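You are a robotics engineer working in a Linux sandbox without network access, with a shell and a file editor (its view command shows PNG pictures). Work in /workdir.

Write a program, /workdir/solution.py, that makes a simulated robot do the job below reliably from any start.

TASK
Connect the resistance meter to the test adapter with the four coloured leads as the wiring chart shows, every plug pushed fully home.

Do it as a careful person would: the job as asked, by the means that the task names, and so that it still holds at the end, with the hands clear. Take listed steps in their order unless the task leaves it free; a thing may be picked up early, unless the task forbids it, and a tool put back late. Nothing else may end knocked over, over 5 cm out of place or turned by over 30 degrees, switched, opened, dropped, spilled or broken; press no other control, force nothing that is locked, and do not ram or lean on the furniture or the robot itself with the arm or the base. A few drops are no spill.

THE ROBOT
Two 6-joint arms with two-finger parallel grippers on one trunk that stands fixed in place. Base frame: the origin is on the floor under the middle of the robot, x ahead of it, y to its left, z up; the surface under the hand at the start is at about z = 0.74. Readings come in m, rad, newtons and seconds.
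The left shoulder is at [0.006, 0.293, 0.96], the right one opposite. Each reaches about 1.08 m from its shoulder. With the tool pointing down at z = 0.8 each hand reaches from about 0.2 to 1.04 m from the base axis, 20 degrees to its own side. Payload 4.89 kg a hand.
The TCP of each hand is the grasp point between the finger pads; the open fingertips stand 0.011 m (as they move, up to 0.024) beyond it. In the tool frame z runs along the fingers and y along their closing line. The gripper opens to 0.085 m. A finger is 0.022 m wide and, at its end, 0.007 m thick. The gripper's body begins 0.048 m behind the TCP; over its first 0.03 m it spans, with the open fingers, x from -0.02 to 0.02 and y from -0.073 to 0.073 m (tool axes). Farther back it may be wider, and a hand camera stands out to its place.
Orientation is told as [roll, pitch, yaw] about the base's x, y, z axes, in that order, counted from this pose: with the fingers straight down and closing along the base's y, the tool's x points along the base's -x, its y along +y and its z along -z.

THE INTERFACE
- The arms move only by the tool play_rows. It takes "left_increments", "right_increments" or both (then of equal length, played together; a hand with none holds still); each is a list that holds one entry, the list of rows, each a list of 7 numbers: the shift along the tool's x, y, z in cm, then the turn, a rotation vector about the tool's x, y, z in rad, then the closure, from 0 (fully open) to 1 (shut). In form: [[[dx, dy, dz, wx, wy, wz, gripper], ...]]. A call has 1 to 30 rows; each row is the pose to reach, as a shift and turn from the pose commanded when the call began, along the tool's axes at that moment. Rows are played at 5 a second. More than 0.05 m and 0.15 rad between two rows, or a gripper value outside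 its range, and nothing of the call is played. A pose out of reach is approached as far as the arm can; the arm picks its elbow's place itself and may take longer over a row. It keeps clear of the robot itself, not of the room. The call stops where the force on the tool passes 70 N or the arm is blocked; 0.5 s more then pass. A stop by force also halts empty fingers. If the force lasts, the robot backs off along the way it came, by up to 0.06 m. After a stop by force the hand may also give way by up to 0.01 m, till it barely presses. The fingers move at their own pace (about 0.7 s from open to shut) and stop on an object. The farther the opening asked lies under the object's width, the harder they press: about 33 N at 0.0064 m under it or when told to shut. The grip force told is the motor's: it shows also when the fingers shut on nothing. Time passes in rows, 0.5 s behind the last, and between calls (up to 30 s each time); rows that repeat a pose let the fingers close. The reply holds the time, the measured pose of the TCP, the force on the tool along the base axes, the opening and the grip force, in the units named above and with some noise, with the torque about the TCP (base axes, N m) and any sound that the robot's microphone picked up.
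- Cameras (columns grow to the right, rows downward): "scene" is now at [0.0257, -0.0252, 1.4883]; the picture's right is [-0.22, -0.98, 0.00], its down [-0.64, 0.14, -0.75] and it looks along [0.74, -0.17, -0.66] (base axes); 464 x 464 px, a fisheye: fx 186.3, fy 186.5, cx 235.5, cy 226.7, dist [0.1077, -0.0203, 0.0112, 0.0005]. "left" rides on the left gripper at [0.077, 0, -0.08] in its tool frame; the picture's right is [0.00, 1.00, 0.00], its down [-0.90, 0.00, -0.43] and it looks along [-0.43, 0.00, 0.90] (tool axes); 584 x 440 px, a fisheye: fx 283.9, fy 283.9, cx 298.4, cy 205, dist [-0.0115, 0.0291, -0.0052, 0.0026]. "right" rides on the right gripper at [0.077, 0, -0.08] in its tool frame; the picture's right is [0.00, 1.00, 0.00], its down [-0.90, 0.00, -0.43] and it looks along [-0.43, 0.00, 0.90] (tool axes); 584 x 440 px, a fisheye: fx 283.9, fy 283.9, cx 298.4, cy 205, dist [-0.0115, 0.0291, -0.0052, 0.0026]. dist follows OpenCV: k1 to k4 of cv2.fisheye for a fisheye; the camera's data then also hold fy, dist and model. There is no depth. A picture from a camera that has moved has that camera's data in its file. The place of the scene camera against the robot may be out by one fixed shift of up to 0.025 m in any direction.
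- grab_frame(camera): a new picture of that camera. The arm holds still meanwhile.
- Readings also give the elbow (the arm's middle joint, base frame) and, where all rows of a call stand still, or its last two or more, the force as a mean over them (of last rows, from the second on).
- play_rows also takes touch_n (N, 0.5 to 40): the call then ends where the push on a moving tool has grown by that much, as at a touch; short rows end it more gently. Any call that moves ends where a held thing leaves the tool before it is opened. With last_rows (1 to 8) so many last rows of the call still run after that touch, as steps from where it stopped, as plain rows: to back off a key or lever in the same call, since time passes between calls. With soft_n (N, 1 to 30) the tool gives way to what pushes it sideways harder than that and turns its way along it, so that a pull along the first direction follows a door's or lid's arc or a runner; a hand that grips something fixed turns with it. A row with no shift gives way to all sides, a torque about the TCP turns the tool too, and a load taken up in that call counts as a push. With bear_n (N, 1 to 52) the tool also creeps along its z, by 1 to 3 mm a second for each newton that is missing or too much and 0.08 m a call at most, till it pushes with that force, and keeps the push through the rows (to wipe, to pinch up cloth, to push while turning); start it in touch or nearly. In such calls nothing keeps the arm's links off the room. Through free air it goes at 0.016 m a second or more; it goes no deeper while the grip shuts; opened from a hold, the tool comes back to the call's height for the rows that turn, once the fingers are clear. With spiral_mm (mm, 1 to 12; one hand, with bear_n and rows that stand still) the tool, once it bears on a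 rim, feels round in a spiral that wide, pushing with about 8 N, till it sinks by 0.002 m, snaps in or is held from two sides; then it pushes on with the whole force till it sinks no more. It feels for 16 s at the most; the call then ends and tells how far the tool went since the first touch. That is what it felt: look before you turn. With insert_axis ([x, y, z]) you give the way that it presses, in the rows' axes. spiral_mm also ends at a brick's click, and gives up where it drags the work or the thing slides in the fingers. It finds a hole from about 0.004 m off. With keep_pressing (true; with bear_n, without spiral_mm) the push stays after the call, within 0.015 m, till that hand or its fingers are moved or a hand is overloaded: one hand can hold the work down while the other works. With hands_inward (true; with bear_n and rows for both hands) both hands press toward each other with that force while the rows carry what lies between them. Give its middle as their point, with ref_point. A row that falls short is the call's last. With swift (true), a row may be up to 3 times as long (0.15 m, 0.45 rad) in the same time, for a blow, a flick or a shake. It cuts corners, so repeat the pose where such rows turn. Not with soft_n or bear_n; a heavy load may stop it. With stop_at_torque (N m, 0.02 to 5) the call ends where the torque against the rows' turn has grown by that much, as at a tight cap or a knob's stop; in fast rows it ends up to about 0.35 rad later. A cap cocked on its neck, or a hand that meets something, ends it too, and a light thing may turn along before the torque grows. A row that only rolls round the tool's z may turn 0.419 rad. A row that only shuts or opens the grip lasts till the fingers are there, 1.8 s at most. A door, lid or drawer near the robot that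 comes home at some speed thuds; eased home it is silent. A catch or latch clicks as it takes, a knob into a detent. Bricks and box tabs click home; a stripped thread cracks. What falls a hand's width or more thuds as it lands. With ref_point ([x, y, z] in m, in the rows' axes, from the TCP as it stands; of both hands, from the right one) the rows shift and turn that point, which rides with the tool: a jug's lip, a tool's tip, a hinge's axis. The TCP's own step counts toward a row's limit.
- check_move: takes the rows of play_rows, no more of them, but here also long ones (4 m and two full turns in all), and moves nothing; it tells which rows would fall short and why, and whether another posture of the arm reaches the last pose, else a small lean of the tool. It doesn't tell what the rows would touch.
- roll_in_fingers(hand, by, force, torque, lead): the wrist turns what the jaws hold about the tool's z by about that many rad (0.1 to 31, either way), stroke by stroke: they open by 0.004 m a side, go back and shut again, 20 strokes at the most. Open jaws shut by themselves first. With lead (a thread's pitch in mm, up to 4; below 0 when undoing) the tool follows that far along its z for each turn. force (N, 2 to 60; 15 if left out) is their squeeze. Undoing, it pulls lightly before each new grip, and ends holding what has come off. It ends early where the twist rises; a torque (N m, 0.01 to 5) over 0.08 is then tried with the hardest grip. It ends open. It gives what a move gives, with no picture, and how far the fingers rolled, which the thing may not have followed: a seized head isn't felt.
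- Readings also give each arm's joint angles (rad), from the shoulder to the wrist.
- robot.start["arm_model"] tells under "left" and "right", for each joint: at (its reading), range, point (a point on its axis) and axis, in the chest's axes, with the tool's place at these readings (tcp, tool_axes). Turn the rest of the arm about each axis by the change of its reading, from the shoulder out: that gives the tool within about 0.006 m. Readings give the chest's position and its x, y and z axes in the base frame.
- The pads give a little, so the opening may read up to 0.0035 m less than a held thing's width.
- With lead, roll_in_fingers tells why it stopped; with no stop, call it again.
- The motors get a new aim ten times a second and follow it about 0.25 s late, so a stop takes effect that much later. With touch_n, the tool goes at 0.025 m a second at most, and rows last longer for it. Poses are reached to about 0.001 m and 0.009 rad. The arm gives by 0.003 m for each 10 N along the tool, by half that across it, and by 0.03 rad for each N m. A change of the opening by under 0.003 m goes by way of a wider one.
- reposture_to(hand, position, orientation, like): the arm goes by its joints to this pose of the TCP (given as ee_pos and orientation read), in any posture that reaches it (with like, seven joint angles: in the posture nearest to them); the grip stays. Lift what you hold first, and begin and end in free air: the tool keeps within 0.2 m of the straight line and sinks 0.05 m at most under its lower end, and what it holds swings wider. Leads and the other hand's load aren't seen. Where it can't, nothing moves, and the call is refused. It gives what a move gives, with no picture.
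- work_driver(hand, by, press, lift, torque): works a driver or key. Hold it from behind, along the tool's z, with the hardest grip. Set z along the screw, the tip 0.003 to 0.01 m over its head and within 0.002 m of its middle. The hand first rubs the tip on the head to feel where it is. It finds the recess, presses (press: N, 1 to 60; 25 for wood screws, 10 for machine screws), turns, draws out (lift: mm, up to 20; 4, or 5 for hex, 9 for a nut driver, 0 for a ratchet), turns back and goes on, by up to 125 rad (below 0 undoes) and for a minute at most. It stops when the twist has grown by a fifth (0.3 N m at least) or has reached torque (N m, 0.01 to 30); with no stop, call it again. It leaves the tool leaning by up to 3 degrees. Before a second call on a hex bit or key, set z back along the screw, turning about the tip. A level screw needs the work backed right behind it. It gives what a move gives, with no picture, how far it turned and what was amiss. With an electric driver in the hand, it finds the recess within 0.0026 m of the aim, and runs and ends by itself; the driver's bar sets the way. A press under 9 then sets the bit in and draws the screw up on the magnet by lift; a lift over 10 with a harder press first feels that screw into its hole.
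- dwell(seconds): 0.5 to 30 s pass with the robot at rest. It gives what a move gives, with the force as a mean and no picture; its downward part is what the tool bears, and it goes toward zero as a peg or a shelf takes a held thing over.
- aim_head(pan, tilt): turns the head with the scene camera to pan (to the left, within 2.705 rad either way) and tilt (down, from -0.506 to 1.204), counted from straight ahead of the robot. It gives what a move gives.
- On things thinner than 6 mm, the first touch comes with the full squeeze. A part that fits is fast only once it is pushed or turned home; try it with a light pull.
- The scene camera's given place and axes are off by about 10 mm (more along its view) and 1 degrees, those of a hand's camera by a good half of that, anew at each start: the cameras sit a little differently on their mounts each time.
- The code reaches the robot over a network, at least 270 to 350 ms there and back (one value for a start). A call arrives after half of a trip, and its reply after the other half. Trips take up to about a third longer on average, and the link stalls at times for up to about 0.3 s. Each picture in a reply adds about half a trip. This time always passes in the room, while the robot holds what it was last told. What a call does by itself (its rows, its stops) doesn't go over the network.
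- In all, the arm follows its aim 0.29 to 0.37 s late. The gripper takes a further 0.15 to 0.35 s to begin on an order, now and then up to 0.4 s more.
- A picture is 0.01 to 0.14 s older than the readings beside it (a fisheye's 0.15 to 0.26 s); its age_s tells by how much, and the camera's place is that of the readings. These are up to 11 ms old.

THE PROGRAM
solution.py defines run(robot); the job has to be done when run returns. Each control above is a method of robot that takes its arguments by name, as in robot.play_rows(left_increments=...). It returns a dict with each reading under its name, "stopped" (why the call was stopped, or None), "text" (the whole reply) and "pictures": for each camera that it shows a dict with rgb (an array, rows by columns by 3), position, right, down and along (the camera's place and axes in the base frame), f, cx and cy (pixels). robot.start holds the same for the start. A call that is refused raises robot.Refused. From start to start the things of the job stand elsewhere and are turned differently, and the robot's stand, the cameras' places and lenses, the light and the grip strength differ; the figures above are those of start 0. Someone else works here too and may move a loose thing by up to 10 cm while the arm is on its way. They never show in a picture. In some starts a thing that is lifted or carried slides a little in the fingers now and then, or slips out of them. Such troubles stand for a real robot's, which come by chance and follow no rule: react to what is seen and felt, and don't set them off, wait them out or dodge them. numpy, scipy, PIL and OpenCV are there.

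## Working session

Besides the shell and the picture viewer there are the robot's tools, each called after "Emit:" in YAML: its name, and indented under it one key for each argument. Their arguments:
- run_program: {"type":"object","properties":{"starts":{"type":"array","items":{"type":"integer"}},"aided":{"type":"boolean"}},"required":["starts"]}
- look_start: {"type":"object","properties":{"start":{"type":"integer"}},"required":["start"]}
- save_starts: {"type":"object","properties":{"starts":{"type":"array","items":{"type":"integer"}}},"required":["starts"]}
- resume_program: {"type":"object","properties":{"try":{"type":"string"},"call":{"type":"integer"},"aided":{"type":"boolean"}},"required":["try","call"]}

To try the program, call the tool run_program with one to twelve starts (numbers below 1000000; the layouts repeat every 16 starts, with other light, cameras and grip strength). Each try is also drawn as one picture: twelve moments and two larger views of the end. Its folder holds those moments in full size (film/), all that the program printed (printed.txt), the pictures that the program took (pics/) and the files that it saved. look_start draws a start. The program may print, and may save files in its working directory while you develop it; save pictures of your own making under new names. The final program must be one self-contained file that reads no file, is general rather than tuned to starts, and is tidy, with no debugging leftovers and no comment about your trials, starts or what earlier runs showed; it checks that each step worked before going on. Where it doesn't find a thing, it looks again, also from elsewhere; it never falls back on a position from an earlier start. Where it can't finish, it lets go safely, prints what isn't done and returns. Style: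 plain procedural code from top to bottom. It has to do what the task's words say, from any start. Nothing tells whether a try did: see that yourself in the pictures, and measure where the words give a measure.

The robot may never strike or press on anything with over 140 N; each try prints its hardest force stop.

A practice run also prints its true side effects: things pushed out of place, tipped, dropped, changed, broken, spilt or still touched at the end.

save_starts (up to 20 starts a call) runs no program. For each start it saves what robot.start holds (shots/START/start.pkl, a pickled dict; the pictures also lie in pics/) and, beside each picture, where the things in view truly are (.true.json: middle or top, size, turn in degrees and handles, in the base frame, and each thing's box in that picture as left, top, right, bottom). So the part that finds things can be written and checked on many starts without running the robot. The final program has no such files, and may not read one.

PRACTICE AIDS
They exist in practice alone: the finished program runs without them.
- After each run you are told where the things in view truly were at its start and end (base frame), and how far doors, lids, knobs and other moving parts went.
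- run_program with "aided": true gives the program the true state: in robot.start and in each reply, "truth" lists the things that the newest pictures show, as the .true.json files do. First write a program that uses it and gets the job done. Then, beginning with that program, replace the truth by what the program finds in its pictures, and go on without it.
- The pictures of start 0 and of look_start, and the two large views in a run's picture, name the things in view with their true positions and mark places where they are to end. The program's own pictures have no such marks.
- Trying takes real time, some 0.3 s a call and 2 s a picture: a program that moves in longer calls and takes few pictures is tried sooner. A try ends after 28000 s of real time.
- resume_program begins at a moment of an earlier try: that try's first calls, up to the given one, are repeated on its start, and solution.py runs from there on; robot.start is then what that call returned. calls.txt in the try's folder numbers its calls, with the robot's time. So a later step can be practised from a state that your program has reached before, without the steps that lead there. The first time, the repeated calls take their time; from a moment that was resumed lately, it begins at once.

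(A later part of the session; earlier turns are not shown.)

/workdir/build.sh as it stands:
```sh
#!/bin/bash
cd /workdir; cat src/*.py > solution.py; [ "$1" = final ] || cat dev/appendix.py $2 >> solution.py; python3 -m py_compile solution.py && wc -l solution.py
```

Emit:
run_program:
  starts: [112,113,114,115,116,117,118,119,120,121,122,123]

```text
start 112: the program ran to its end; ended at 1863 s after 703 calls; force stops 0; side effects: none; picture: runs/032_start112/film.png
truly, at the start (base frame, m): red lead middle [0.876, -0.497, 0.742]; red plug middle [0.72, -0.504, 0.747], turned -60.0 degrees; red plug middle [0.749, -0.554, 0.747], turned -60.0 degrees; yellow lead middle [0.97, 0.261, 0.743]; yellow plug middle [0.819, 0.271, 0.747], turned -83.0 degrees; yellow plug middle [0.826, 0.213, 0.747], turned -83.0 degrees; green lead middle [0.927, -0.669, 0.743]; green plug middle [0.786, -0.615, 0.747], turned -100.0 degrees; green plug middle [0.776, -0.672, 0.747], turned -100.0 degrees; black lead middle [0.867, 0.025, 0.743]; black plug middle [0.771, 0.02, 0.747], turned -127.0 degrees; black plug middle [0.737, -0.027, 0.747], turned -127.0 degrees
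truly, at the end (base frame, m): red lead middle [0.798, -0.242, 0.829]; red plug middle [0.805, -0.367, 0.799], turned -90.0 degrees; red plug middle [0.805, -0.049, 0.809], turned -91.0 degrees; yellow lead middle [0.773, -0.171, 0.804]; yellow plug middle [0.805, -0.093, 0.809], turned -88.0 degrees; yellow plug middle [0.805, -0.279, 0.799], turned -89.0 degrees; green lead middle [0.767, -0.274, 0.797]; green plug middle [0.805, -0.137, 0.809], turned -178.0 degrees; green plug middle [0.805, -0.411, 0.799], turned -93.0 degrees; black lead middle [0.79, -0.191, 0.796]; black plug middle [0.805, -0.181, 0.809], turned 1.0 degrees; black plug middle [0.805, -0.323, 0.799], turned -89.0 degrees
black plug is in FORCE LO
black plug is in B
yellow plug is in SENSE HI
yellow plug is in A
green plug is in D
the right hand stopped on its way: stopped in row 1 (right hand): the force on the tool changed by as much as was asked; the commanded pose now lies on the row's line, as far along as the tool got
the right hand stopped on its way: stopped in row 1 (right hand): the force on the tool changed by as much as was asked; the commanded pose now lies on the row's line, as far along as the tool got
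the green plug doesn't go home in SENSE LO
the black lead is in the way and comes out of FORCE LO for now
green plug is in SENSE LO
the black plug doesn't go home in FORCE LO
the green lead is in the way and comes out of SENSE LO for now
black plug is in FORCE LO
red plug is in C
red plug is in FORCE HI
green plug is in SENSE LO
all eight plugs are home

start 113: the program ran to its end; ended at 586 s after 229 calls; force stops 0; side effects: none; picture: runs/032_start113/film.png
truly, at the start (base frame, m): red lead middle [0.809, -0.549, 0.743]; red plug middle [0.693, -0.453, 0.747], turned -113.0 degrees; red plug middle [0.663, -0.505, 0.747], turned -119.0 degrees; yellow lead middle [0.82, 0.243, 0.743]; yellow plug middle [0.669, 0.244, 0.747], turned -79.0 degrees; yellow plug middle [0.68, 0.187, 0.747], turned -79.0 degrees; green lead middle [0.873, -0.535, 0.744]; green plug middle [0.727, -0.573, 0.747], turned -68.0 degrees; green plug middle [0.75, -0.625, 0.747], turned -66.0 degrees; black lead middle [0.81, 0.068, 0.742]; black plug middle [0.681, 0.039, 0.747], turned -90.0 degrees; black plug middle [0.682, -0.019, 0.747], turned -90.0 degrees
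truly, at the end (base frame, m): red lead middle [0.802, -0.196, 0.845]; red plug middle [0.805, 0.001, 0.809], turned 89.0 degrees; red plug middle [0.805, -0.317, 0.799], turned -90.0 degrees; yellow lead middle [0.878, -0.135, 0.82]; yellow plug middle [0.805, -0.043, 0.809], turned -91.0 degrees; yellow plug middle [0.805, -0.229, 0.799], turned -1.0 degrees; green lead middle [0.804, -0.257, 0.826]; green plug middle [0.805, -0.087, 0.809], turned 179.0 degrees; green plug middle [0.805, -0.361, 0.799], turned -91.0 degrees; black lead middle [0.863, -0.184, 0.8]; black plug middle [0.805, -0.131, 0.809], turned -91.0 degrees; black plug middle [0.805, -0.273, 0.799], turned -1.0 degrees
black plug is in FORCE LO
black plug is in B
yellow plug is in SENSE HI
yellow plug is in A
green plug is in D
green plug is in SENSE LO
red plug is in C
red plug is in FORCE HI
all eight plugs are home

start 114: the program ran to its end; ended at 795 s after 342 calls; force stops 0; side effects: none; picture: runs/032_start114/film.png
truly, at the start (base frame, m): red lead middle [0.809, -0.524, 0.742]; red plug middle [0.66, -0.486, 0.747], turned -63.0 degrees; red plug middle [0.687, -0.537, 0.747], turned -63.0 degrees; yellow lead middle [0.807, 0.115, 0.743]; yellow plug middle [0.657, 0.135, 0.747], turned -86.0 degrees; yellow plug middle [0.661, 0.077, 0.747], turned -86.0 degrees; green lead middle [0.791, -0.667, 0.743]; green plug middle [0.642, -0.637, 0.747], turned -90.0 degrees; green plug middle [0.642, -0.695, 0.747], turned -90.0 degrees; black lead middle [0.848, -0.015, 0.743]; black plug middle [0.728, -0.046, 0.747], turned -91.0 degrees; black plug middle [0.728, -0.104, 0.747], turned -91.0 degrees
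truly, at the end (base frame, m): red lead middle [0.805, -0.293, 0.844]; red plug middle [0.805, -0.099, 0.809], turned -90.0 degrees; red plug middle [0.805, -0.417, 0.799], turned -90.0 degrees; yellow lead middle [0.803, -0.22, 0.808]; yellow plug middle [0.805, -0.143, 0.809], turned -89.0 degrees; yellow plug middle [0.805, -0.329, 0.799], turned 0.0 degrees; green lead middle [0.832, -0.329, 0.813]; green plug middle [0.805, -0.187, 0.809], turned 179.0 degrees; green plug middle [0.805, -0.461, 0.799], turned -91.0 degrees; black lead middle [0.766, -0.258, 0.794]; black plug middle [0.805, -0.231, 0.809], turned -91.0 degrees; black plug middle [0.805, -0.373, 0.799], turned -53.0 degrees
black plug is in FORCE LO
black plug is in B
yellow plug is in SENSE HI
yellow plug is in A
green plug is in D
green plug is in SENSE LO
red plug is in C
red plug is in FORCE HI
all eight plugs are home

start 115: the program ran to its end; ended at 649 s after 270 calls; force stops 0; side effects: none; picture: runs/032_start115/film.png
truly, at the start (base frame, m): red lead middle [0.831, -0.583, 0.743]; red plug middle [0.724, -0.476, 0.747], turned -124.0 degrees; red plug middle [0.692, -0.525, 0.747], turned -124.0 degrees; yellow lead middle [0.841, 0.143, 0.743]; yellow plug middle [0.698, 0.192, 0.747], turned -98.0 degrees; yellow plug middle [0.69, 0.135, 0.747], turned -98.0 degrees; green lead middle [0.832, -0.791, 0.743]; green plug middle [0.711, -0.699, 0.747], turned -116.0 degrees; green plug middle [0.686, -0.751, 0.747], turned -116.0 degrees; black lead middle [0.967, 0.057, 0.743]; black plug middle [0.82, 0.022, 0.747], turned -66.0 degrees; black plug middle [0.844, -0.031, 0.747], turned -66.0 degrees
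truly, at the end (base frame, m): red lead middle [0.838, -0.254, 0.841]; red plug middle [0.805, -0.099, 0.809], turned 179.0 degrees; red plug middle [0.805, -0.417, 0.799], turned -90.0 degrees; yellow lead middle [0.787, -0.217, 0.812]; yellow plug middle [0.805, -0.143, 0.809], turned -89.0 degrees; yellow plug middle [0.805, -0.329, 0.799], turned 0.0 degrees; green lead middle [0.844, -0.314, 0.816]; green plug middle [0.805, -0.187, 0.809], turned -90.0 degrees; green plug middle [0.805, -0.461, 0.799], turned -90.0 degrees; black lead middle [0.769, -0.302, 0.801]; black plug middle [0.805, -0.231, 0.809], turned -90.0 degrees; black plug middle [0.805, -0.373, 0.799], turned -89.0 degrees
black plug is in FORCE LO
black plug is in B
yellow plug is in SENSE HI
yellow plug is in A
green plug is in D
green plug is in SENSE LO
red plug is in C
red plug is in FORCE HI
all eight plugs are home

start 116: the program ran to its end; ended at 760 s after 316 calls; force stops 0; side effects: none; picture: runs/032_start116/film.png
truly, at the start (base frame, m): red lead middle [0.986, -0.6, 0.743]; red plug middle [0.839, -0.565, 0.747], turned -92.0 degrees; red plug middle [0.837, -0.623, 0.747], turned -92.0 degrees; yellow lead middle [0.937, 0.105, 0.743]; yellow plug middle [0.793, 0.15, 0.747], turned -96.0 degrees; yellow plug middle [0.786, 0.092, 0.747], turned -96.0 degrees; green lead middle [0.802, -0.626, 0.742]; green plug middle [0.683, -0.555, 0.747], turned -61.0 degrees; green plug middle [0.711, -0.605, 0.747], turned -61.0 degrees; black lead middle [0.893, -0.015, 0.742]; black plug middle [0.76, 0.043, 0.747], turned -112.0 degrees; black plug middle [0.738, -0.011, 0.747], turned -112.0 degrees
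truly, at the end (base frame, m): red lead middle [0.787, -0.258, 0.816]; red plug middle [0.805, -0.099, 0.809], turned -90.0 degrees; red plug middle [0.805, -0.417, 0.799], turned -91.0 degrees; yellow lead middle [0.779, -0.225, 0.803]; yellow plug middle [0.805, -0.143, 0.809], turned -90.0 degrees; yellow plug middle [0.805, -0.329, 0.799], turned -90.0 degrees; green lead middle [0.837, -0.338, 0.846]; green plug middle [0.805, -0.187, 0.809], turned -90.0 degrees; green plug middle [0.805, -0.461, 0.799], turned -91.0 degrees; black lead middle [0.877, -0.298, 0.806]; black plug middle [0.805, -0.231, 0.809], turned -90.0 degrees; black plug middle [0.805, -0.373, 0.799], turned 0.0 degrees
black plug is in FORCE LO
black plug is in B
yellow plug is in SENSE HI
yellow plug is in A
green plug is in D
green plug is in SENSE LO
red plug is in C
red plug is in FORCE HI
all eight plugs are home

start 117: the program ran to its end; ended at 740 s after 323 calls; force stops 0; side effects: none; picture: runs/032_start117/film.png
truly, at the start (base frame, m): red lead middle [0.814, -0.499, 0.742]; red plug middle [0.667, -0.449, 0.747], turned -89.0 degrees; red plug middle [0.669, -0.507, 0.747], turned -89.0 degrees; yellow lead middle [0.954, 0.127, 0.743]; yellow plug middle [0.822, 0.201, 0.747], turned -108.0 degrees; yellow plug middle [0.804, 0.146, 0.747], turned -108.0 degrees; green lead middle [0.869, -0.662, 0.743]; green plug middle [0.719, -0.638, 0.747], turned -88.0 degrees; green plug middle [0.721, -0.695, 0.747], turned -88.0 degrees; black lead middle [0.917, 0.024, 0.743]; black plug middle [0.768, 0.052, 0.747], turned -87.0 degrees; black plug middle [0.771, -0.006, 0.747], turned -87.0 degrees
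truly, at the end (base frame, m): red lead middle [0.84, -0.21, 0.848]; red plug middle [0.805, -0.049, 0.809], turned 180.0 degrees; red plug middle [0.805, -0.367, 0.799], turned -91.0 degrees; yellow lead middle [0.794, -0.186, 0.815]; yellow plug middle [0.805, -0.093, 0.809], turned -89.0 degrees; yellow plug middle [0.805, -0.279, 0.799], turned -90.0 degrees; green lead middle [0.859, -0.269, 0.825]; green plug middle [0.805, -0.137, 0.809], turned -91.0 degrees; green plug middle [0.805, -0.411, 0.799], turned -91.0 degrees; black lead middle [0.82, -0.212, 0.809]; black plug middle [0.805, -0.181, 0.809], turned -90.0 degrees; black plug middle [0.805, -0.323, 0.799], turned -91.0 degrees
black plug is in FORCE LO
black plug is in B
yellow plug is in SENSE HI
yellow plug is in A
green plug is in D
green plug is in SENSE LO
red plug is in C
red plug is in FORCE HI
all eight plugs are home

start 118: the program ran to its end; ended at 793 s after 323 calls; force stops 0; side effects: none; picture: runs/032_start118/film.png
truly, at the start (base frame, m): red lead middle [0.852, -0.646, 0.743]; red plug middle [0.741, -0.542, 0.747], turned -123.0 degrees; red plug middle [0.712, -0.592, 0.747], turned -123.0 degrees; yellow lead middle [0.977, 0.126, 0.743]; yellow plug middle [0.857, 0.218, 0.747], turned -116.0 degrees; yellow plug middle [0.831, 0.166, 0.747], turned -116.0 degrees; green lead middle [0.916, -0.757, 0.743]; green plug middle [0.812, -0.645, 0.747], turned -124.0 degrees; green plug middle [0.779, -0.694, 0.747], turned -126.0 degrees; black lead middle [0.975, -0.049, 0.743]; black plug middle [0.866, 0.056, 0.747], turned -123.0 degrees; black plug middle [0.834, 0.008, 0.747], turned -123.0 degrees
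truly, at the end (base frame, m): red lead middle [0.837, -0.255, 0.836]; red plug middle [0.805, -0.099, 0.808], turned -180.0 degrees; red plug middle [0.805, -0.417, 0.799], turned -90.0 degrees; yellow lead middle [0.792, -0.245, 0.818]; yellow plug middle [0.805, -0.143, 0.809], turned -90.0 degrees; yellow plug middle [0.805, -0.329, 0.799], turned -90.0 degrees; green lead middle [0.756, -0.345, 0.82]; green plug middle [0.805, -0.187, 0.809], turned -90.0 degrees; green plug middle [0.805, -0.461, 0.799], turned -91.0 degrees; black lead middle [0.771, -0.316, 0.798]; black plug middle [0.805, -0.231, 0.809], turned -89.0 degrees; black plug middle [0.805, -0.373, 0.798], turned -90.0 degrees
black plug is in FORCE LO
black plug is in B
yellow plug is in SENSE HI
yellow plug is in A
green plug is in D
green plug is in SENSE LO
red plug is in C
red plug is in FORCE HI
all eight plugs are home

start 119: the program ran to its end; ended at 838 s after 372 calls; force stops 0; side effects: none; picture: runs/032_start119/film.png
truly, at the start (base frame, m): red lead middle [0.802, -0.519, 0.742]; red plug middle [0.683, -0.423, 0.747], turned -86.0 degrees; red plug middle [0.687, -0.481, 0.747], turned -86.0 degrees; yellow lead middle [0.968, 0.225, 0.743]; yellow plug middle [0.82, 0.191, 0.747], turned -66.0 degrees; yellow plug middle [0.844, 0.138, 0.747], turned -66.0 degrees; green lead middle [0.925, -0.733, 0.743]; green plug middle [0.787, -0.671, 0.747], turned -103.0 degrees; green plug middle [0.774, -0.727, 0.747], turned -103.0 degrees; black lead middle [0.818, -0.032, 0.742]; black plug middle [0.699, -0.008, 0.747], turned -124.0 degrees; black plug middle [0.666, -0.056, 0.747], turned -124.0 degrees
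truly, at the end (base frame, m): red lead middle [0.797, -0.303, 0.843]; red plug middle [0.805, -0.099, 0.809], turned -90.0 degrees; red plug middle [0.805, -0.417, 0.799], turned -90.0 degrees; yellow lead middle [0.795, -0.234, 0.805]; yellow plug middle [0.805, -0.143, 0.809], turned -90.0 degrees; yellow plug middle [0.805, -0.329, 0.799], turned -89.0 degrees; green lead middle [0.788, -0.322, 0.815]; green plug middle [0.805, -0.187, 0.809], turned -90.0 degrees; green plug middle [0.805, -0.461, 0.799], turned -91.0 degrees; black lead middle [0.834, -0.294, 0.817]; black plug middle [0.805, -0.231, 0.809], turned -90.0 degrees; black plug middle [0.805, -0.373, 0.799], turned 1.0 degrees
black plug is in FORCE LO
the right hand stopped on its way: stopped in row 30 (right hand): the held thing left the tool; the commanded pose is now the measured one
black plug is in B
yellow plug is in SENSE HI
yellow plug is in A
green plug is in D
green plug is in SENSE LO
red plug is in C
red plug is in FORCE HI
all eight plugs are home

start 120: the program ran to its end; ended at 646 s after 282 calls; force stops 0; side effects: none; picture: runs/032_start120/film.png
truly, at the start (base frame, m): red lead middle [0.882, -0.605, 0.743]; red plug middle [0.749, -0.533, 0.747], turned -107.0 degrees; red plug middle [0.732, -0.589, 0.747], turned -107.0 degrees; yellow lead middle [0.842, 0.083, 0.743]; yellow plug middle [0.738, 0.193, 0.747], turned -126.0 degrees; yellow plug middle [0.704, 0.146, 0.747], turned -126.0 degrees; green lead middle [0.828, -0.744, 0.743]; green plug middle [0.687, -0.688, 0.747], turned -101.0 degrees; green plug middle [0.677, -0.745, 0.747], turned -101.0 degrees; black lead middle [0.823, -0.027, 0.744]; black plug middle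 [0.707, -0.075, 0.747], turned -83.0 degrees; black plug middle [0.714, -0.133, 0.747], turned -83.0 degrees
truly, at the end (base frame, m): red lead middle [0.84, -0.254, 0.843]; red plug middle [0.805, -0.099, 0.809], turned 180.0 degrees; red plug middle [0.805, -0.417, 0.799], turned -90.0 degrees; yellow lead middle [0.79, -0.21, 0.802]; yellow plug middle [0.805, -0.143, 0.809], turned -90.0 degrees; yellow plug middle [0.805, -0.329, 0.798], turned 0.0 degrees; green lead middle [0.853, -0.317, 0.822]; green plug middle [0.805, -0.187, 0.809], turned -91.0 degrees; green plug middle [0.805, -0.461, 0.799], turned -90.0 degrees; black lead middle [0.862, -0.282, 0.802]; black plug middle [0.805, -0.231, 0.808], turned -90.0 degrees; black plug middle [0.805, -0.373, 0.799], turned -51.0 degrees
black plug is in FORCE LO
black plug is in B
yellow plug is in SENSE HI
yellow plug is in A
green plug is in D
green plug is in SENSE LO
red plug is in C
red plug is in FORCE HI
all eight plugs are home

start 121: the program ran to its end; ended at 742 s after 308 calls; force stops 0; side effects: none; picture: runs/032_start121/film.png
truly, at the start (base frame, m): red lead middle [0.839, -0.493, 0.768]; red plug middle [0.706, -0.494, 0.747], turned -87.0 degrees; red plug middle [0.709, -0.552, 0.747], turned -87.0 degrees; yellow lead middle [0.983, 0.202, 0.743]; yellow plug middle [0.831, 0.209, 0.747], turned -82.0 degrees; yellow plug middle [0.84, 0.152, 0.747], turned -82.0 degrees; green lead middle [0.879, -0.673, 0.743]; green plug middle [0.733, -0.714, 0.747], turned -63.0 degrees; green plug middle [0.759, -0.766, 0.747], turned -63.0 degrees; black lead middle [0.968, 0.096, 0.743]; black plug middle [0.818, 0.073, 0.747], turned -70.0 degrees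; black plug middle [0.837, 0.018, 0.747], turned -70.0 degrees
truly, at the end (base frame, m): red lead middle [0.808, -0.274, 0.818]; red plug middle [0.805, -0.099, 0.809], turned -90.0 degrees; red plug middle [0.805, -0.417, 0.799], turned -89.0 degrees; yellow lead middle [0.775, -0.225, 0.803]; yellow plug middle [0.805, -0.143, 0.809], turned -89.0 degrees; yellow plug middle [0.805, -0.329, 0.799], turned -89.0 degrees; green lead middle [0.842, -0.315, 0.826]; green plug middle [0.805, -0.187, 0.809], turned -90.0 degrees; green plug middle [0.805, -0.461, 0.799], turned -89.0 degrees; black lead middle [0.768, -0.304, 0.801]; black plug middle [0.805, -0.231, 0.809], turned -89.0 degrees; black plug middle [0.805, -0.373, 0.799], turned -89.0 degrees
black plug is in FORCE LO
black plug is in B
yellow plug is in SENSE HI
yellow plug is in A
red plug is in C
red plug is in FORCE HI
green plug is in D
green plug is in SENSE LO
all eight plugs are home

start 122: the program ran to its end; ended at 689 s after 287 calls; force stops 0; side effects: none; picture: runs/032_start122/film.png
truly, at the start (base frame, m): red lead middle [0.772, -0.364, 0.762]; red plug middle [0.706, -0.465, 0.747], turned -53.0 degrees; red plug middle [0.741, -0.512, 0.747], turned -53.0 degrees; yellow lead middle [0.834, 0.128, 0.742]; yellow plug middle [0.697, 0.181, 0.747], turned -108.0 degrees; yellow plug middle [0.679, 0.125, 0.747], turned -108.0 degrees; green lead middle [0.839, -0.661, 0.743]; green plug middle [0.702, -0.596, 0.747], turned -104.0 degrees; green plug middle [0.687, -0.653, 0.747], turned -104.0 degrees; black lead middle [0.941, -0.032, 0.743]; black plug middle [0.821, 0.06, 0.747], turned -116.0 degrees; black plug middle [0.795, 0.008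, 0.747], turned -116.0 degrees
truly, at the end (base frame, m): red lead middle [0.812, -0.233, 0.849]; red plug middle [0.805, -0.099, 0.809], turned -90.0 degrees; red plug middle [0.805, -0.417, 0.799], turned -90.0 degrees; yellow lead middle [0.882, -0.229, 0.817]; yellow plug middle [0.805, -0.143, 0.808], turned -90.0 degrees; yellow plug middle [0.805, -0.329, 0.798], turned -90.0 degrees; green lead middle [0.86, -0.322, 0.834]; green plug middle [0.805, -0.187, 0.809], turned 180.0 degrees; green plug middle [0.805, -0.461, 0.799], turned -90.0 degrees; black lead middle [0.882, -0.311, 0.81]; black plug middle [0.805, -0.231, 0.809], turned -90.0 degrees; black plug middle [0.805, -0.373, 0.799], turned 0.0 degrees
black plug is in FORCE LO
black plug is in B
yellow plug is in SENSE HI
yellow plug is in A
green plug is in D
green plug is in SENSE LO
red plug is in C
red plug is in FORCE HI
all eight plugs are home

start 123: the program ran to its end; ended at 1344 s after 513 calls; force stops 0; side effects: none; picture: runs/032_start123/film.png
truly, at the start (base frame, m): red lead middle [0.864, -0.645, 0.744]; red plug middle [0.766, -0.538, 0.747], turned -129.0 degrees; red plug middle [0.717, -0.581, 0.747], turned -121.0 degrees; yellow lead middle [0.996, 0.24, 0.743]; yellow plug middle [0.847, 0.212, 0.747], turned -68.0 degrees; yellow plug middle [0.869, 0.158, 0.747], turned -68.0 degrees; green lead middle [0.806, -0.664, 0.744]; green plug middle [0.651, -0.669, 0.747], turned -72.0 degrees; green plug middle [0.672, -0.724, 0.747], turned -83.0 degrees; black lead middle [0.851, 0.034, 0.743]; black plug middle [0.706, -0.01, 0.747], turned -62.0 degrees; black plug middle [0.733, -0.062, 0.747], turned -62.0 degrees
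truly, at the end (base frame, m): red lead middle [0.807, -0.3, 0.849]; red plug middle [0.805, -0.099, 0.808], turned 40.0 degrees; red plug middle [0.805, -0.417, 0.799], turned -90.0 degrees; yellow lead middle [0.771, -0.232, 0.799]; yellow plug middle [0.805, -0.143, 0.809], turned -89.0 degrees; yellow plug middle [0.805, -0.329, 0.799], turned -88.0 degrees; green lead middle [0.803, -0.333, 0.83]; green plug middle [0.805, -0.187, 0.809], turned 179.0 degrees; green plug middle [0.805, -0.46, 0.799], turned -89.0 degrees; black lead middle [0.883, -0.309, 0.809]; black plug middle [0.805, -0.231, 0.809], turned -91.0 degrees; black plug middle [0.805, -0.373, 0.799], turned -2.0 degrees
black plug is in FORCE LO
black plug is in B
yellow plug is in SENSE HI
yellow plug is in A
green plug is in D
green plug is in SENSE LO
the right hand stopped on its way: stopped in row 1 (right hand): the force on the tool changed by as much as was asked; the commanded pose now lies on the row's line, as far along as the tool got
the right hand stopped on its way: stopped in row 1 (right hand): the force on the tool changed by as much as was asked; the commanded pose now lies on the row's line, as far along as the tool got
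the right hand stopped on its way: it fell short
the right hand stopped on its way: it fell short
no loose red plug was found that can be gripped
no loose red plug was found that can be gripped
red plug is in C
red plug is in FORCE HI
all eight plugs are home
```

```bash
cd /workdir && cmp solution.py runs/032_start112/solution.py && echo same && python3 - <<'EOF'
import glob,cv2,numpy as np
key=lambda p:int(p.split('/')[-1].split('_')[0])
ims=[]
for s in range(112,124):
    P=sorted(glob.glob(f'runs/032_start{s}/pics/*_right.png'),key=key)
    pair=[cv2.imread(p)[10:230,110:490] for p in (P[-6],P[-2])]
    im=np.hstack(pair[::-1]); im=cv2.rotate(im,cv2.ROTATE_180).copy(); cv2.putText(im,str(s),(5,20),0,0.7,(0,255,255),2); ims.append(im)
cv2.imwrite('tmp/ends32.png',np.vstack([np.hstack(ims[k:k+2]) for k in range(0,12,2)]))
def sheet(s,P,out,cols,sc):
    I=[]
    for p in P:
        im=cv2.resize(cv2.imread(p),None,fx=sc,fy=sc,interpolation=cv2.INTER_AREA); cv2.putText(im,p.split('/')[-1][:-4],(5,16),0,0.5,(0,255,255),1); I.append(im)
    I+=[np.zeros_like(I[0])]*(-len(I)%cols)
    cv2.imwrite(out,np.vstack([np.hstack(I[k:k+cols]) for k in range(0,len(I),cols)]))
for s in (119,123):
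    P=sorted([p for p in glob.glob(f'runs/032_start{s}/pics/*.png') if 'scene' not in p and key(p)>0],key=key)
    print(s,len(P),[key(p) for p in P])
    if s==119: sheet(s,P[14:34],'tmp/s119.png',5,0.6)
    else: sheet(s,P[44:92],'tmp/s123.png',8,0.42)
EOF
```

```text
same
119 76 [4, 6, 9, 11, 14, 16, 19, 23, 25, 28, 30, 34, 37, 39, 43, 47, 50, 52, 72, 75, 77, 87, 90, 92, 95, 115, 117, 119, 141, 145, 147, 159, 161, 181, 183, 185, 200, 202, 222, 224, 226, 229, 240, 242, 259, 261, 263, 274, 276, 294, 297, 299, 309, 311, 329, 331, 333, 344, 346, 363, 365, 367, 369, 371, 373, 375, 377, 380, 407, 409, 411, 413, 415, 417, 419, 421]
123 132 [4, 6, 9, 11, 14, 16, 19, 23, 25, 28, 30, 34, 37, 39, 43, 47, 50, 52, 73, 77, 80, 92, 94, 114, 117, 120, 131, 133, 152, 154, 156, 171, 174, 193, 195, 197, 199, 217, 219, 221, 239, 241, 243, 254, 257, 274, 276, 278, 319, 322, 334, 336, 349, 351, 354, 356, 358, 360, 362, 364, 366, 368, 370, 374, 376, 379, 381, 383, 385, 387, 389, 391, 394, 396, 398, 400, 402, 404, 406, 408, 410, 412, 414, 416, 418, 421, 424, 426, 429, 431, 433, 435, 437, 439, 441, 444, 446, 448, 450, 452, 454, 456, 458, 460, 462, 464, 466, 468, 470, 474, 476, 479, 491, 493, 511, 513, 515, 517, 519, 529, 531, 533, 536, 552, 554, 557, 559, 561, 563, 565, 567, 569]
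```

View /workdir/tmp/ends32.png

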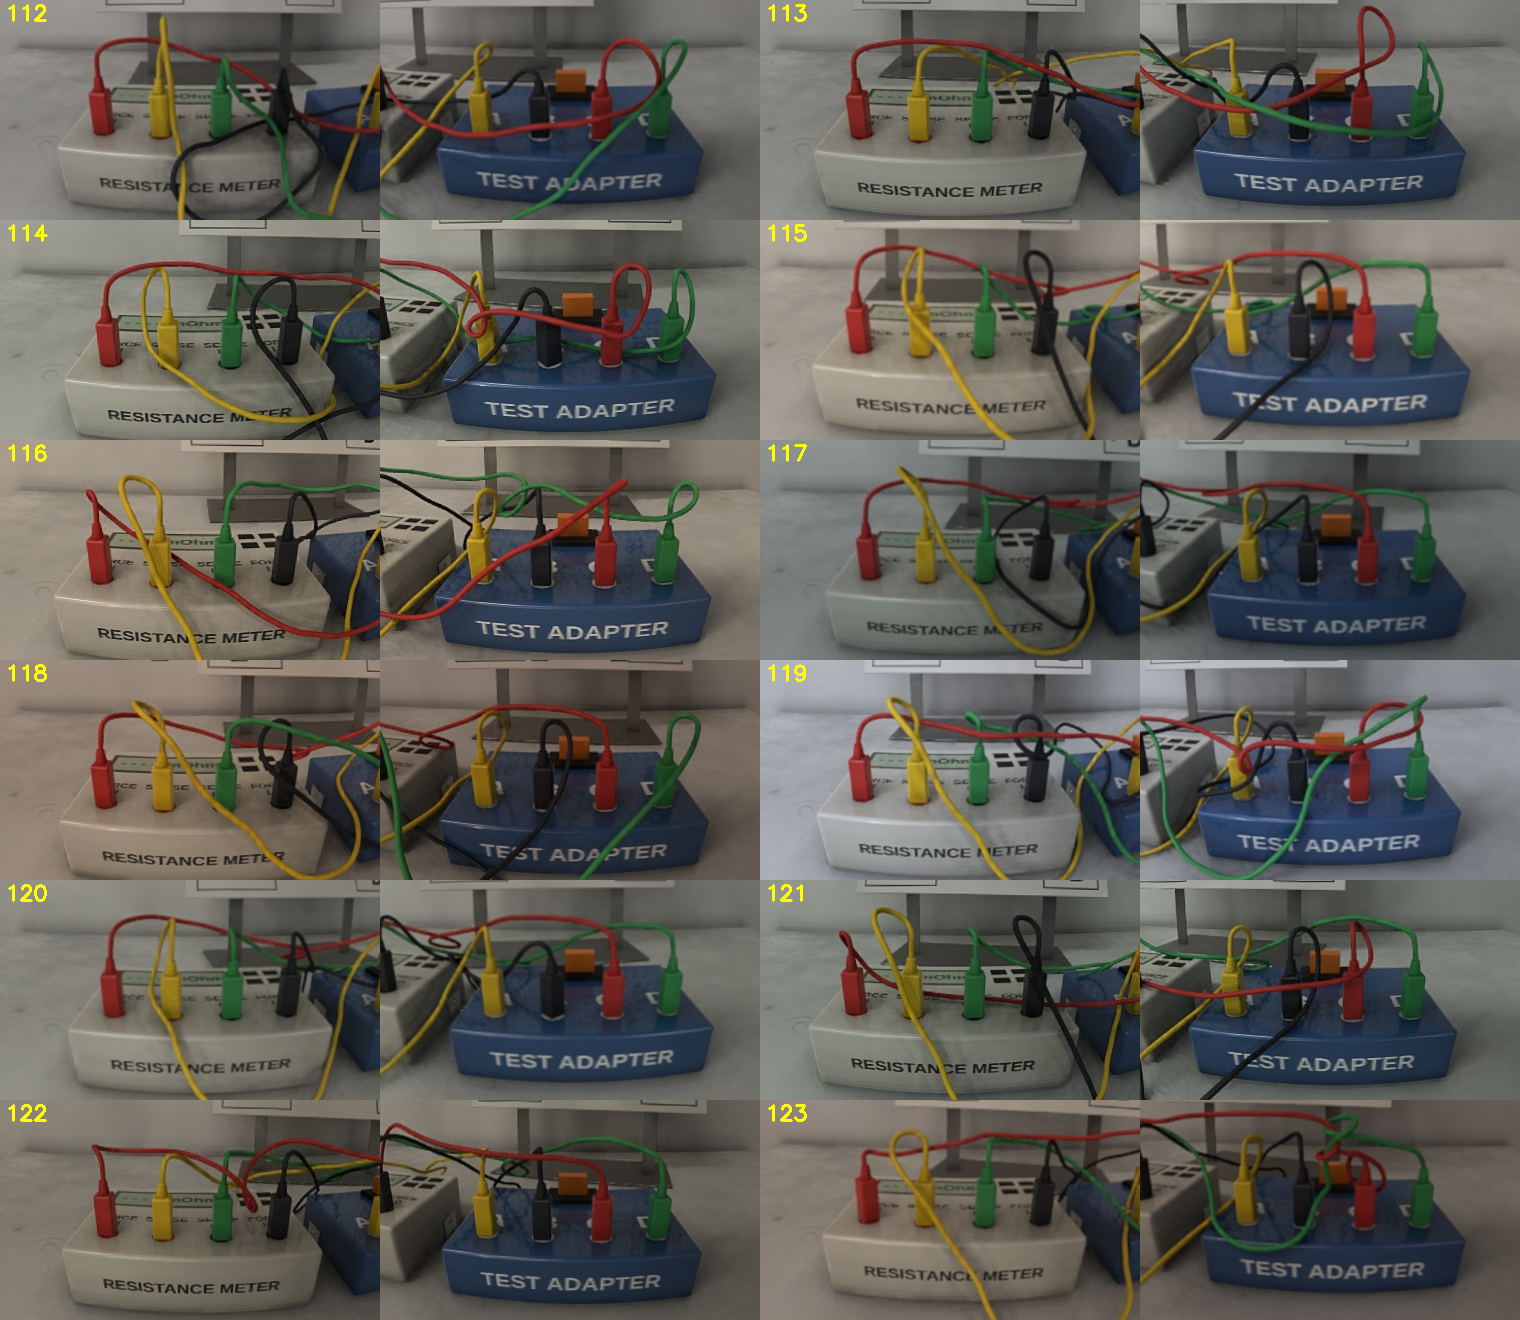

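View /workdir/tmp/s119.png

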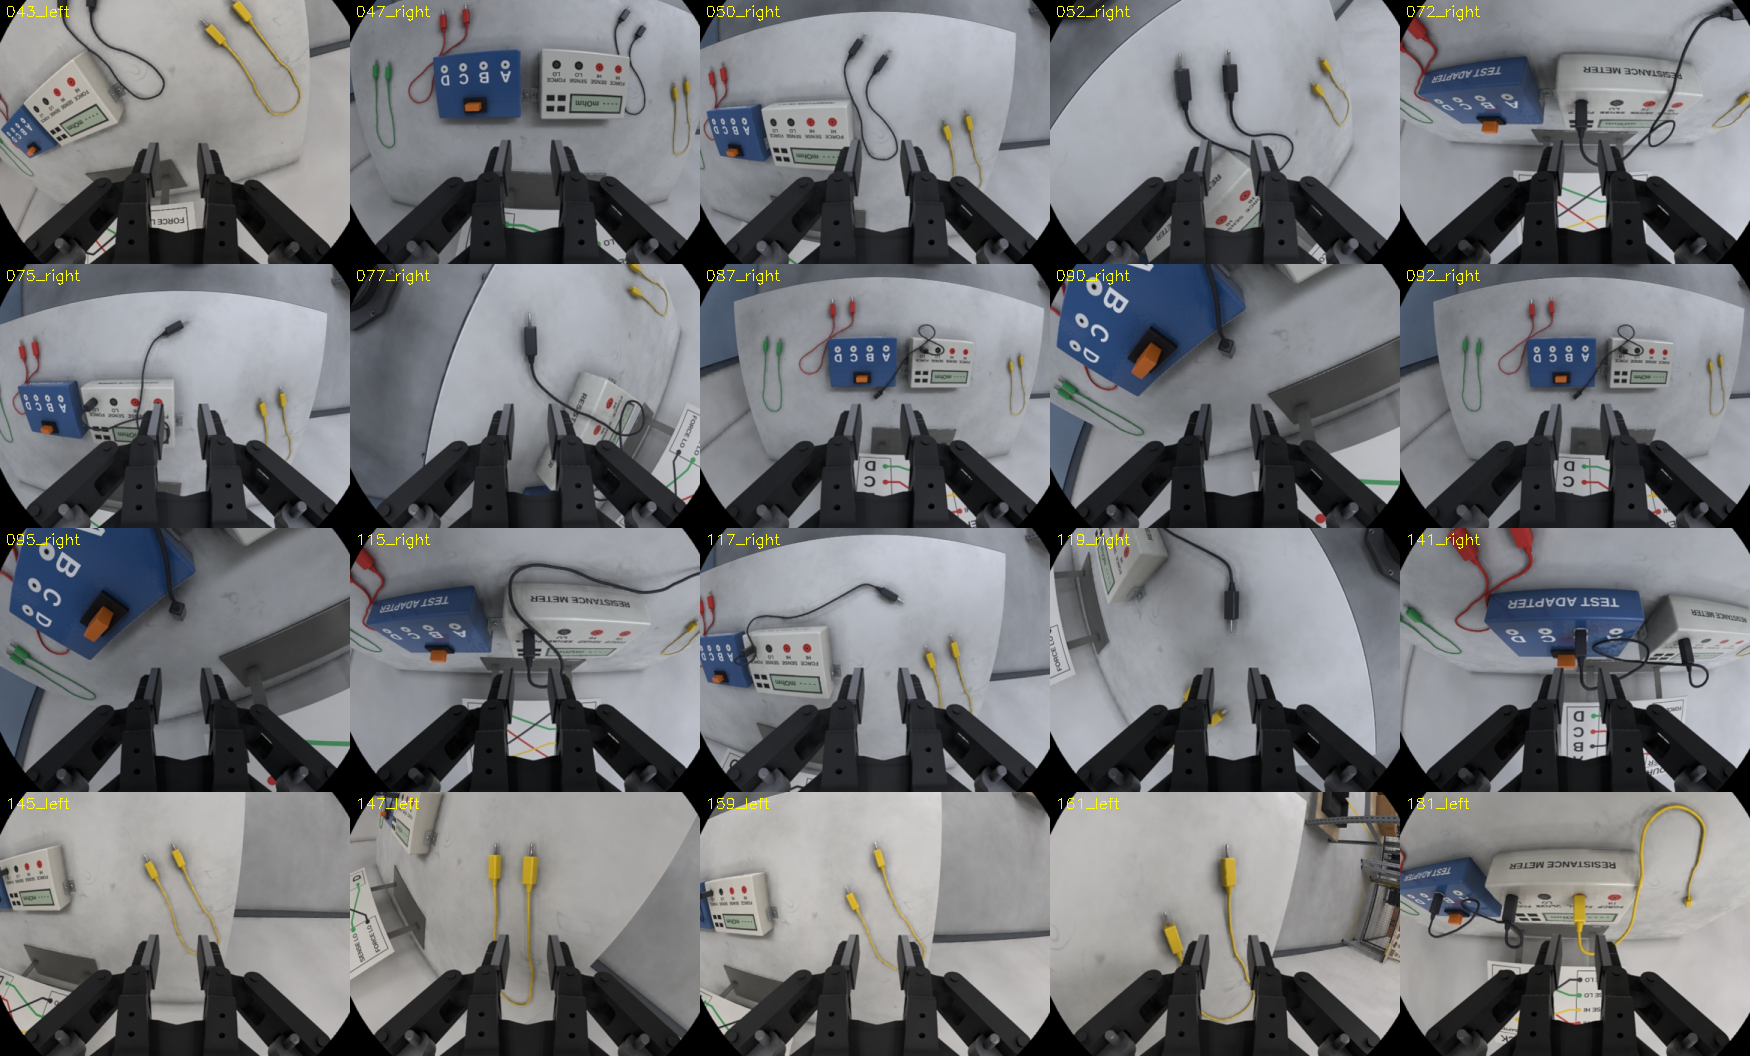

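View /workdir/tmp/s123.png

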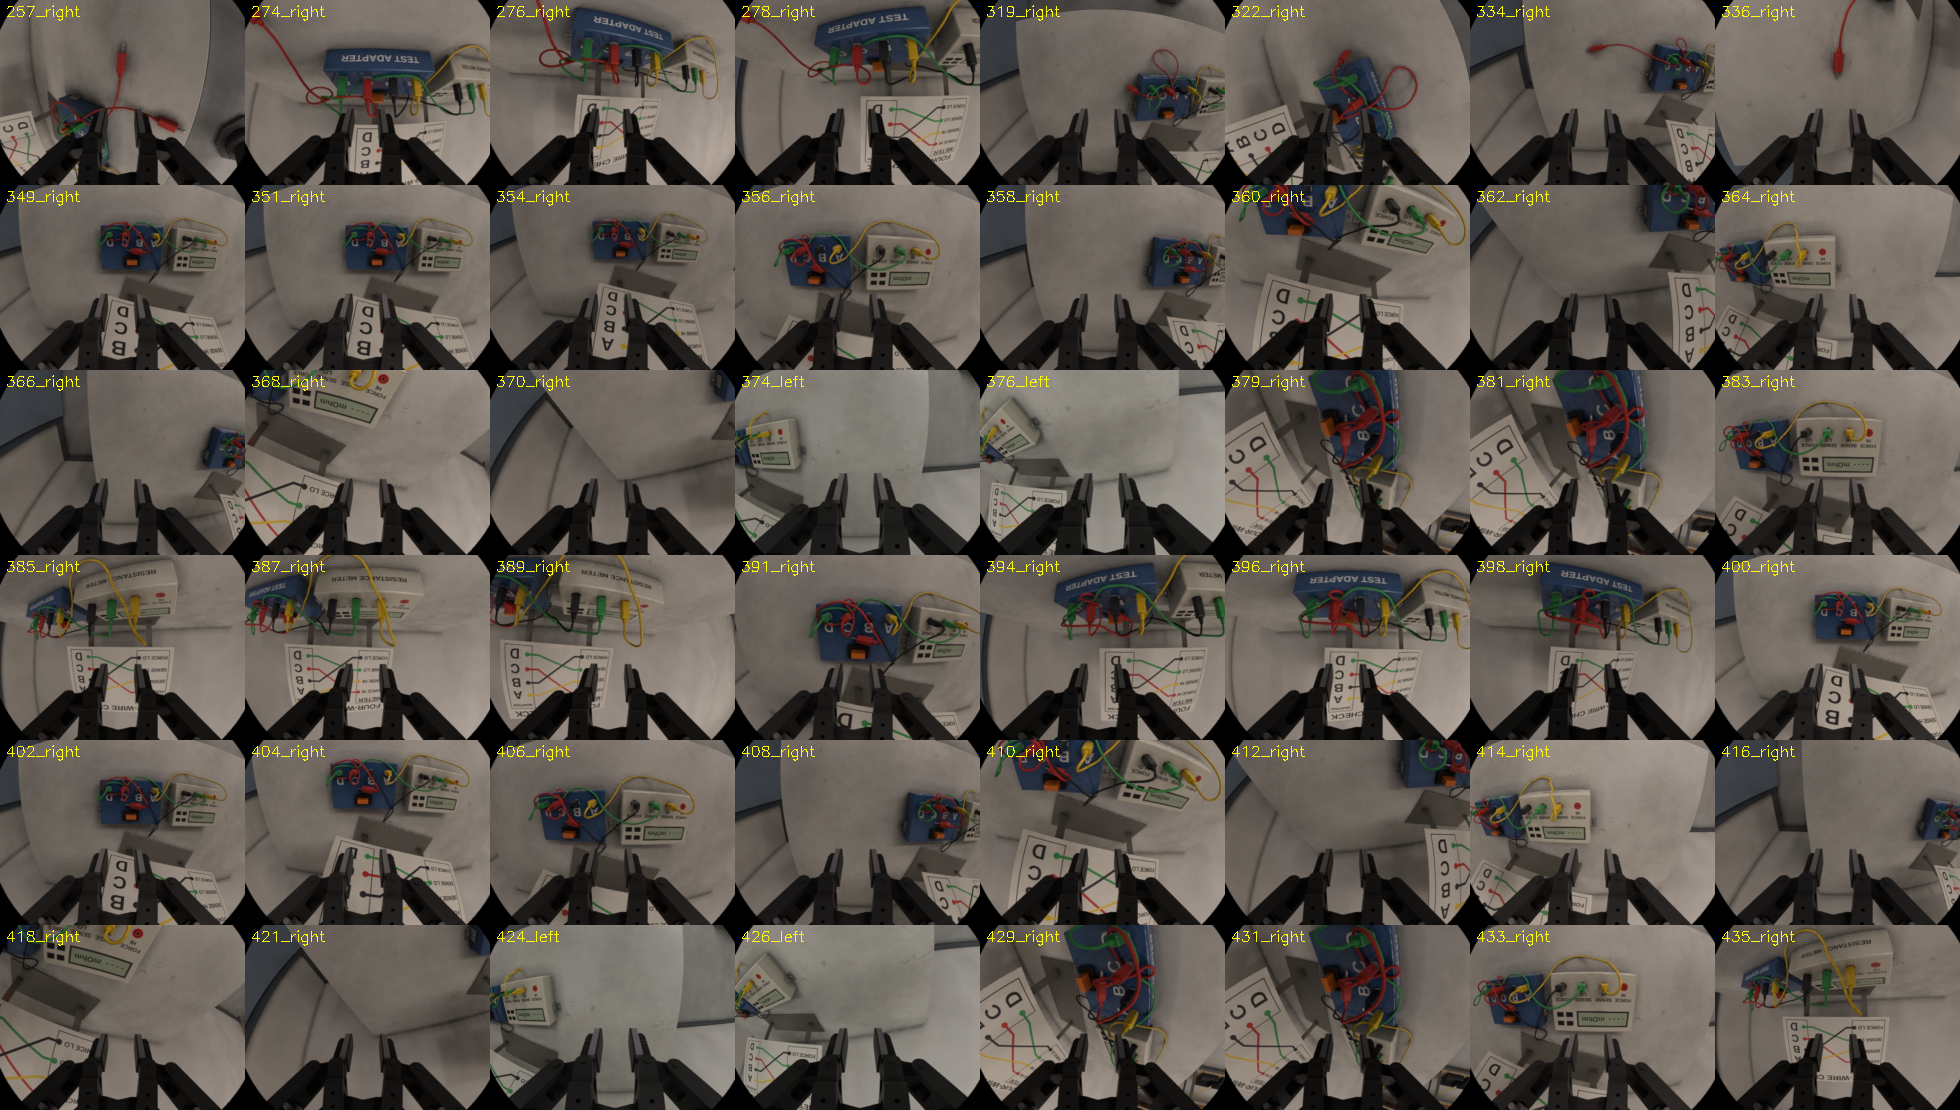

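```bash
cd /workdir && cp solution.py tmp/final_v11.py && ./build.sh
```

```text
1727 solution.py
```

Emit:
run_program:
  starts: [123,112]

```text
start 123: the program ran to its end; ended at 662 s after 274 calls; force stops 0; side effects: none; picture: runs/033_start123/film.png
truly, at the start (base frame, m): red lead middle [0.864, -0.645, 0.744]; red plug middle [0.766, -0.538, 0.747], turned -129.0 degrees; red plug middle [0.717, -0.581, 0.747], turned -121.0 degrees; yellow lead middle [0.996, 0.24, 0.743]; yellow plug middle [0.847, 0.212, 0.747], turned -68.0 degrees; yellow plug middle [0.869, 0.158, 0.747], turned -68.0 degrees; green lead middle [0.806, -0.664, 0.744]; green plug middle [0.651, -0.669, 0.747], turned -72.0 degrees; green plug middle [0.672, -0.724, 0.747], turned -83.0 degrees; black lead middle [0.851, 0.034, 0.743]; black plug middle [0.706, -0.01, 0.747], turned -62.0 degrees; black plug middle [0.733, -0.062, 0.747], turned -62.0 degrees
truly, at the end (base frame, m): red lead middle [0.804, -0.296, 0.853]; red plug middle [0.805, -0.099, 0.809], turned -90.0 degrees; red plug middle [0.805, -0.417, 0.799], turned -116.0 degrees; yellow lead middle [0.78, -0.224, 0.803]; yellow plug middle [0.805, -0.143, 0.809], turned -89.0 degrees; yellow plug middle [0.805, -0.329, 0.799], turned -89.0 degrees; green lead middle [0.796, -0.335, 0.834]; green plug middle [0.805, -0.187, 0.809], turned 179.0 degrees; green plug middle [0.805, -0.461, 0.799], turned -91.0 degrees; black lead middle [0.883, -0.311, 0.81]; black plug middle [0.805, -0.231, 0.808], turned -90.0 degrees; black plug middle [0.805, -0.373, 0.799], turned 0.0 degrees
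black plug is in FORCE LO
black plug is in B
yellow plug is in SENSE HI
yellow plug is in A
green plug is in D
green plug is in SENSE LO
red plug is in C
red plug is in FORCE HI
all eight plugs are home

start 112: the program ran to its end; ended at 1118 s after 440 calls; force stops 0; side effects: none; picture: runs/033_start112/film.png
truly, at the start (base frame, m): red lead middle [0.876, -0.497, 0.742]; red plug middle [0.72, -0.504, 0.747], turned -60.0 degrees; red plug middle [0.749, -0.554, 0.747], turned -60.0 degrees; yellow lead middle [0.97, 0.261, 0.743]; yellow plug middle [0.819, 0.271, 0.747], turned -83.0 degrees; yellow plug middle [0.826, 0.213, 0.747], turned -83.0 degrees; green lead middle [0.927, -0.669, 0.743]; green plug middle [0.786, -0.615, 0.747], turned -100.0 degrees; green plug middle [0.776, -0.672, 0.747], turned -100.0 degrees; black lead middle [0.867, 0.025, 0.743]; black plug middle [0.771, 0.02, 0.747], turned -127.0 degrees; black plug middle [0.737, -0.027, 0.747], turned -127.0 degrees
truly, at the end (base frame, m): red lead middle [0.784, -0.231, 0.81]; red plug middle [0.805, -0.367, 0.799], turned -90.0 degrees; red plug middle [0.805, -0.049, 0.808], turned -90.0 degrees; yellow lead middle [0.794, -0.19, 0.81]; yellow plug middle [0.805, -0.093, 0.809], turned -89.0 degrees; yellow plug middle [0.805, -0.279, 0.799], turned 92.0 degrees; green lead middle [0.872, -0.289, 0.814]; green plug middle [0.805, -0.137, 0.809], turned 180.0 degrees; green plug middle [0.805, -0.411, 0.799], turned -90.0 degrees; black lead middle [0.804, -0.215, 0.825]; black plug middle [0.805, -0.181, 0.809], turned -90.0 degrees; black plug middle [0.805, -0.323, 0.799], turned -90.0 degrees
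black plug is in FORCE LO
black plug is in B
yellow plug is in SENSE HI
the yellow plug doesn't go home in A
the black lead is in the way and comes out of B for now
yellow plug is in A
black plug is in B
green plug is in D
green plug is in SENSE LO
red plug is in C
red plug is in FORCE HI
all eight plugs are home
```

```bash
cd /workdir && cp tmp/final_v11.py solution.py; python3 tmp/brief.py runs/033_* | cut -c1-330
```

```text
## runs/033_start112
lead_order ({}) -> (black, yellow, green, red)
79s c37 advance black 3 | L fetch c50 R sp ok
165s c72 advance black 5 | R fetch c84 R fetch c96 R ok
282s c121 advance yellow 1 | L fetch c135 L ok
359s c155 advance yellow 4 | L fetch c168 R sp NOSNAP sweep1 ok 3.7(v40) 2.8(v41) 3.2(v42) G4 POP unplug4 sweep-1 sp NOSNAP G5 POP unplug5) -> None~ MAKEWAY
610s c242 advance yellow 4 | R~ ok 1.4(v46)
691s c263 advance black 5 | THUD R fetch c275 R ok
761s c294 advance green 7 | R fetch c307 R sp ok
828s c326 advance green 2 | R~ sp ok
908s c346 advance red 6 | R~ fetch c358 R~ sp ok
992s c377 advance red 0 | R ok 1.4(v67)
1037s c397 inspect | 1.9(v71) 1.4(v71) 1.4(v71) inf(v71) 3.3(v71) inf(v75) G3 inf(v79) 2.3(v79) 4.1(v79) 6.9(v79) inf(v79)
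## runs/033_start123
lead_order ({('red', 'green'): np.int64(2), ('green', 'red'): np.int64(2)}) -> (black, yellow, green, red)
78s c37 advance black 3 | L ok
128s c57 advance black 5 | R fetch c70 R ok
206s c90 advance yellow 1 | L fetch c103 L ok
279s c123 advance yellow 4 | R fetch c136 R sp ok 3.8(v34)
381s c161 advance green 7 | R ok
426s c181 advance green 2 | R ok
475s c201 advance red 6 | R~ fetch c213 R sp ok
564s c234 advance red 0 | R sp ok
622s c254 inspect | 9.8(v53) 2.5(v53) 14.0(v53) 4.2(v57) 2.8(v57)
```

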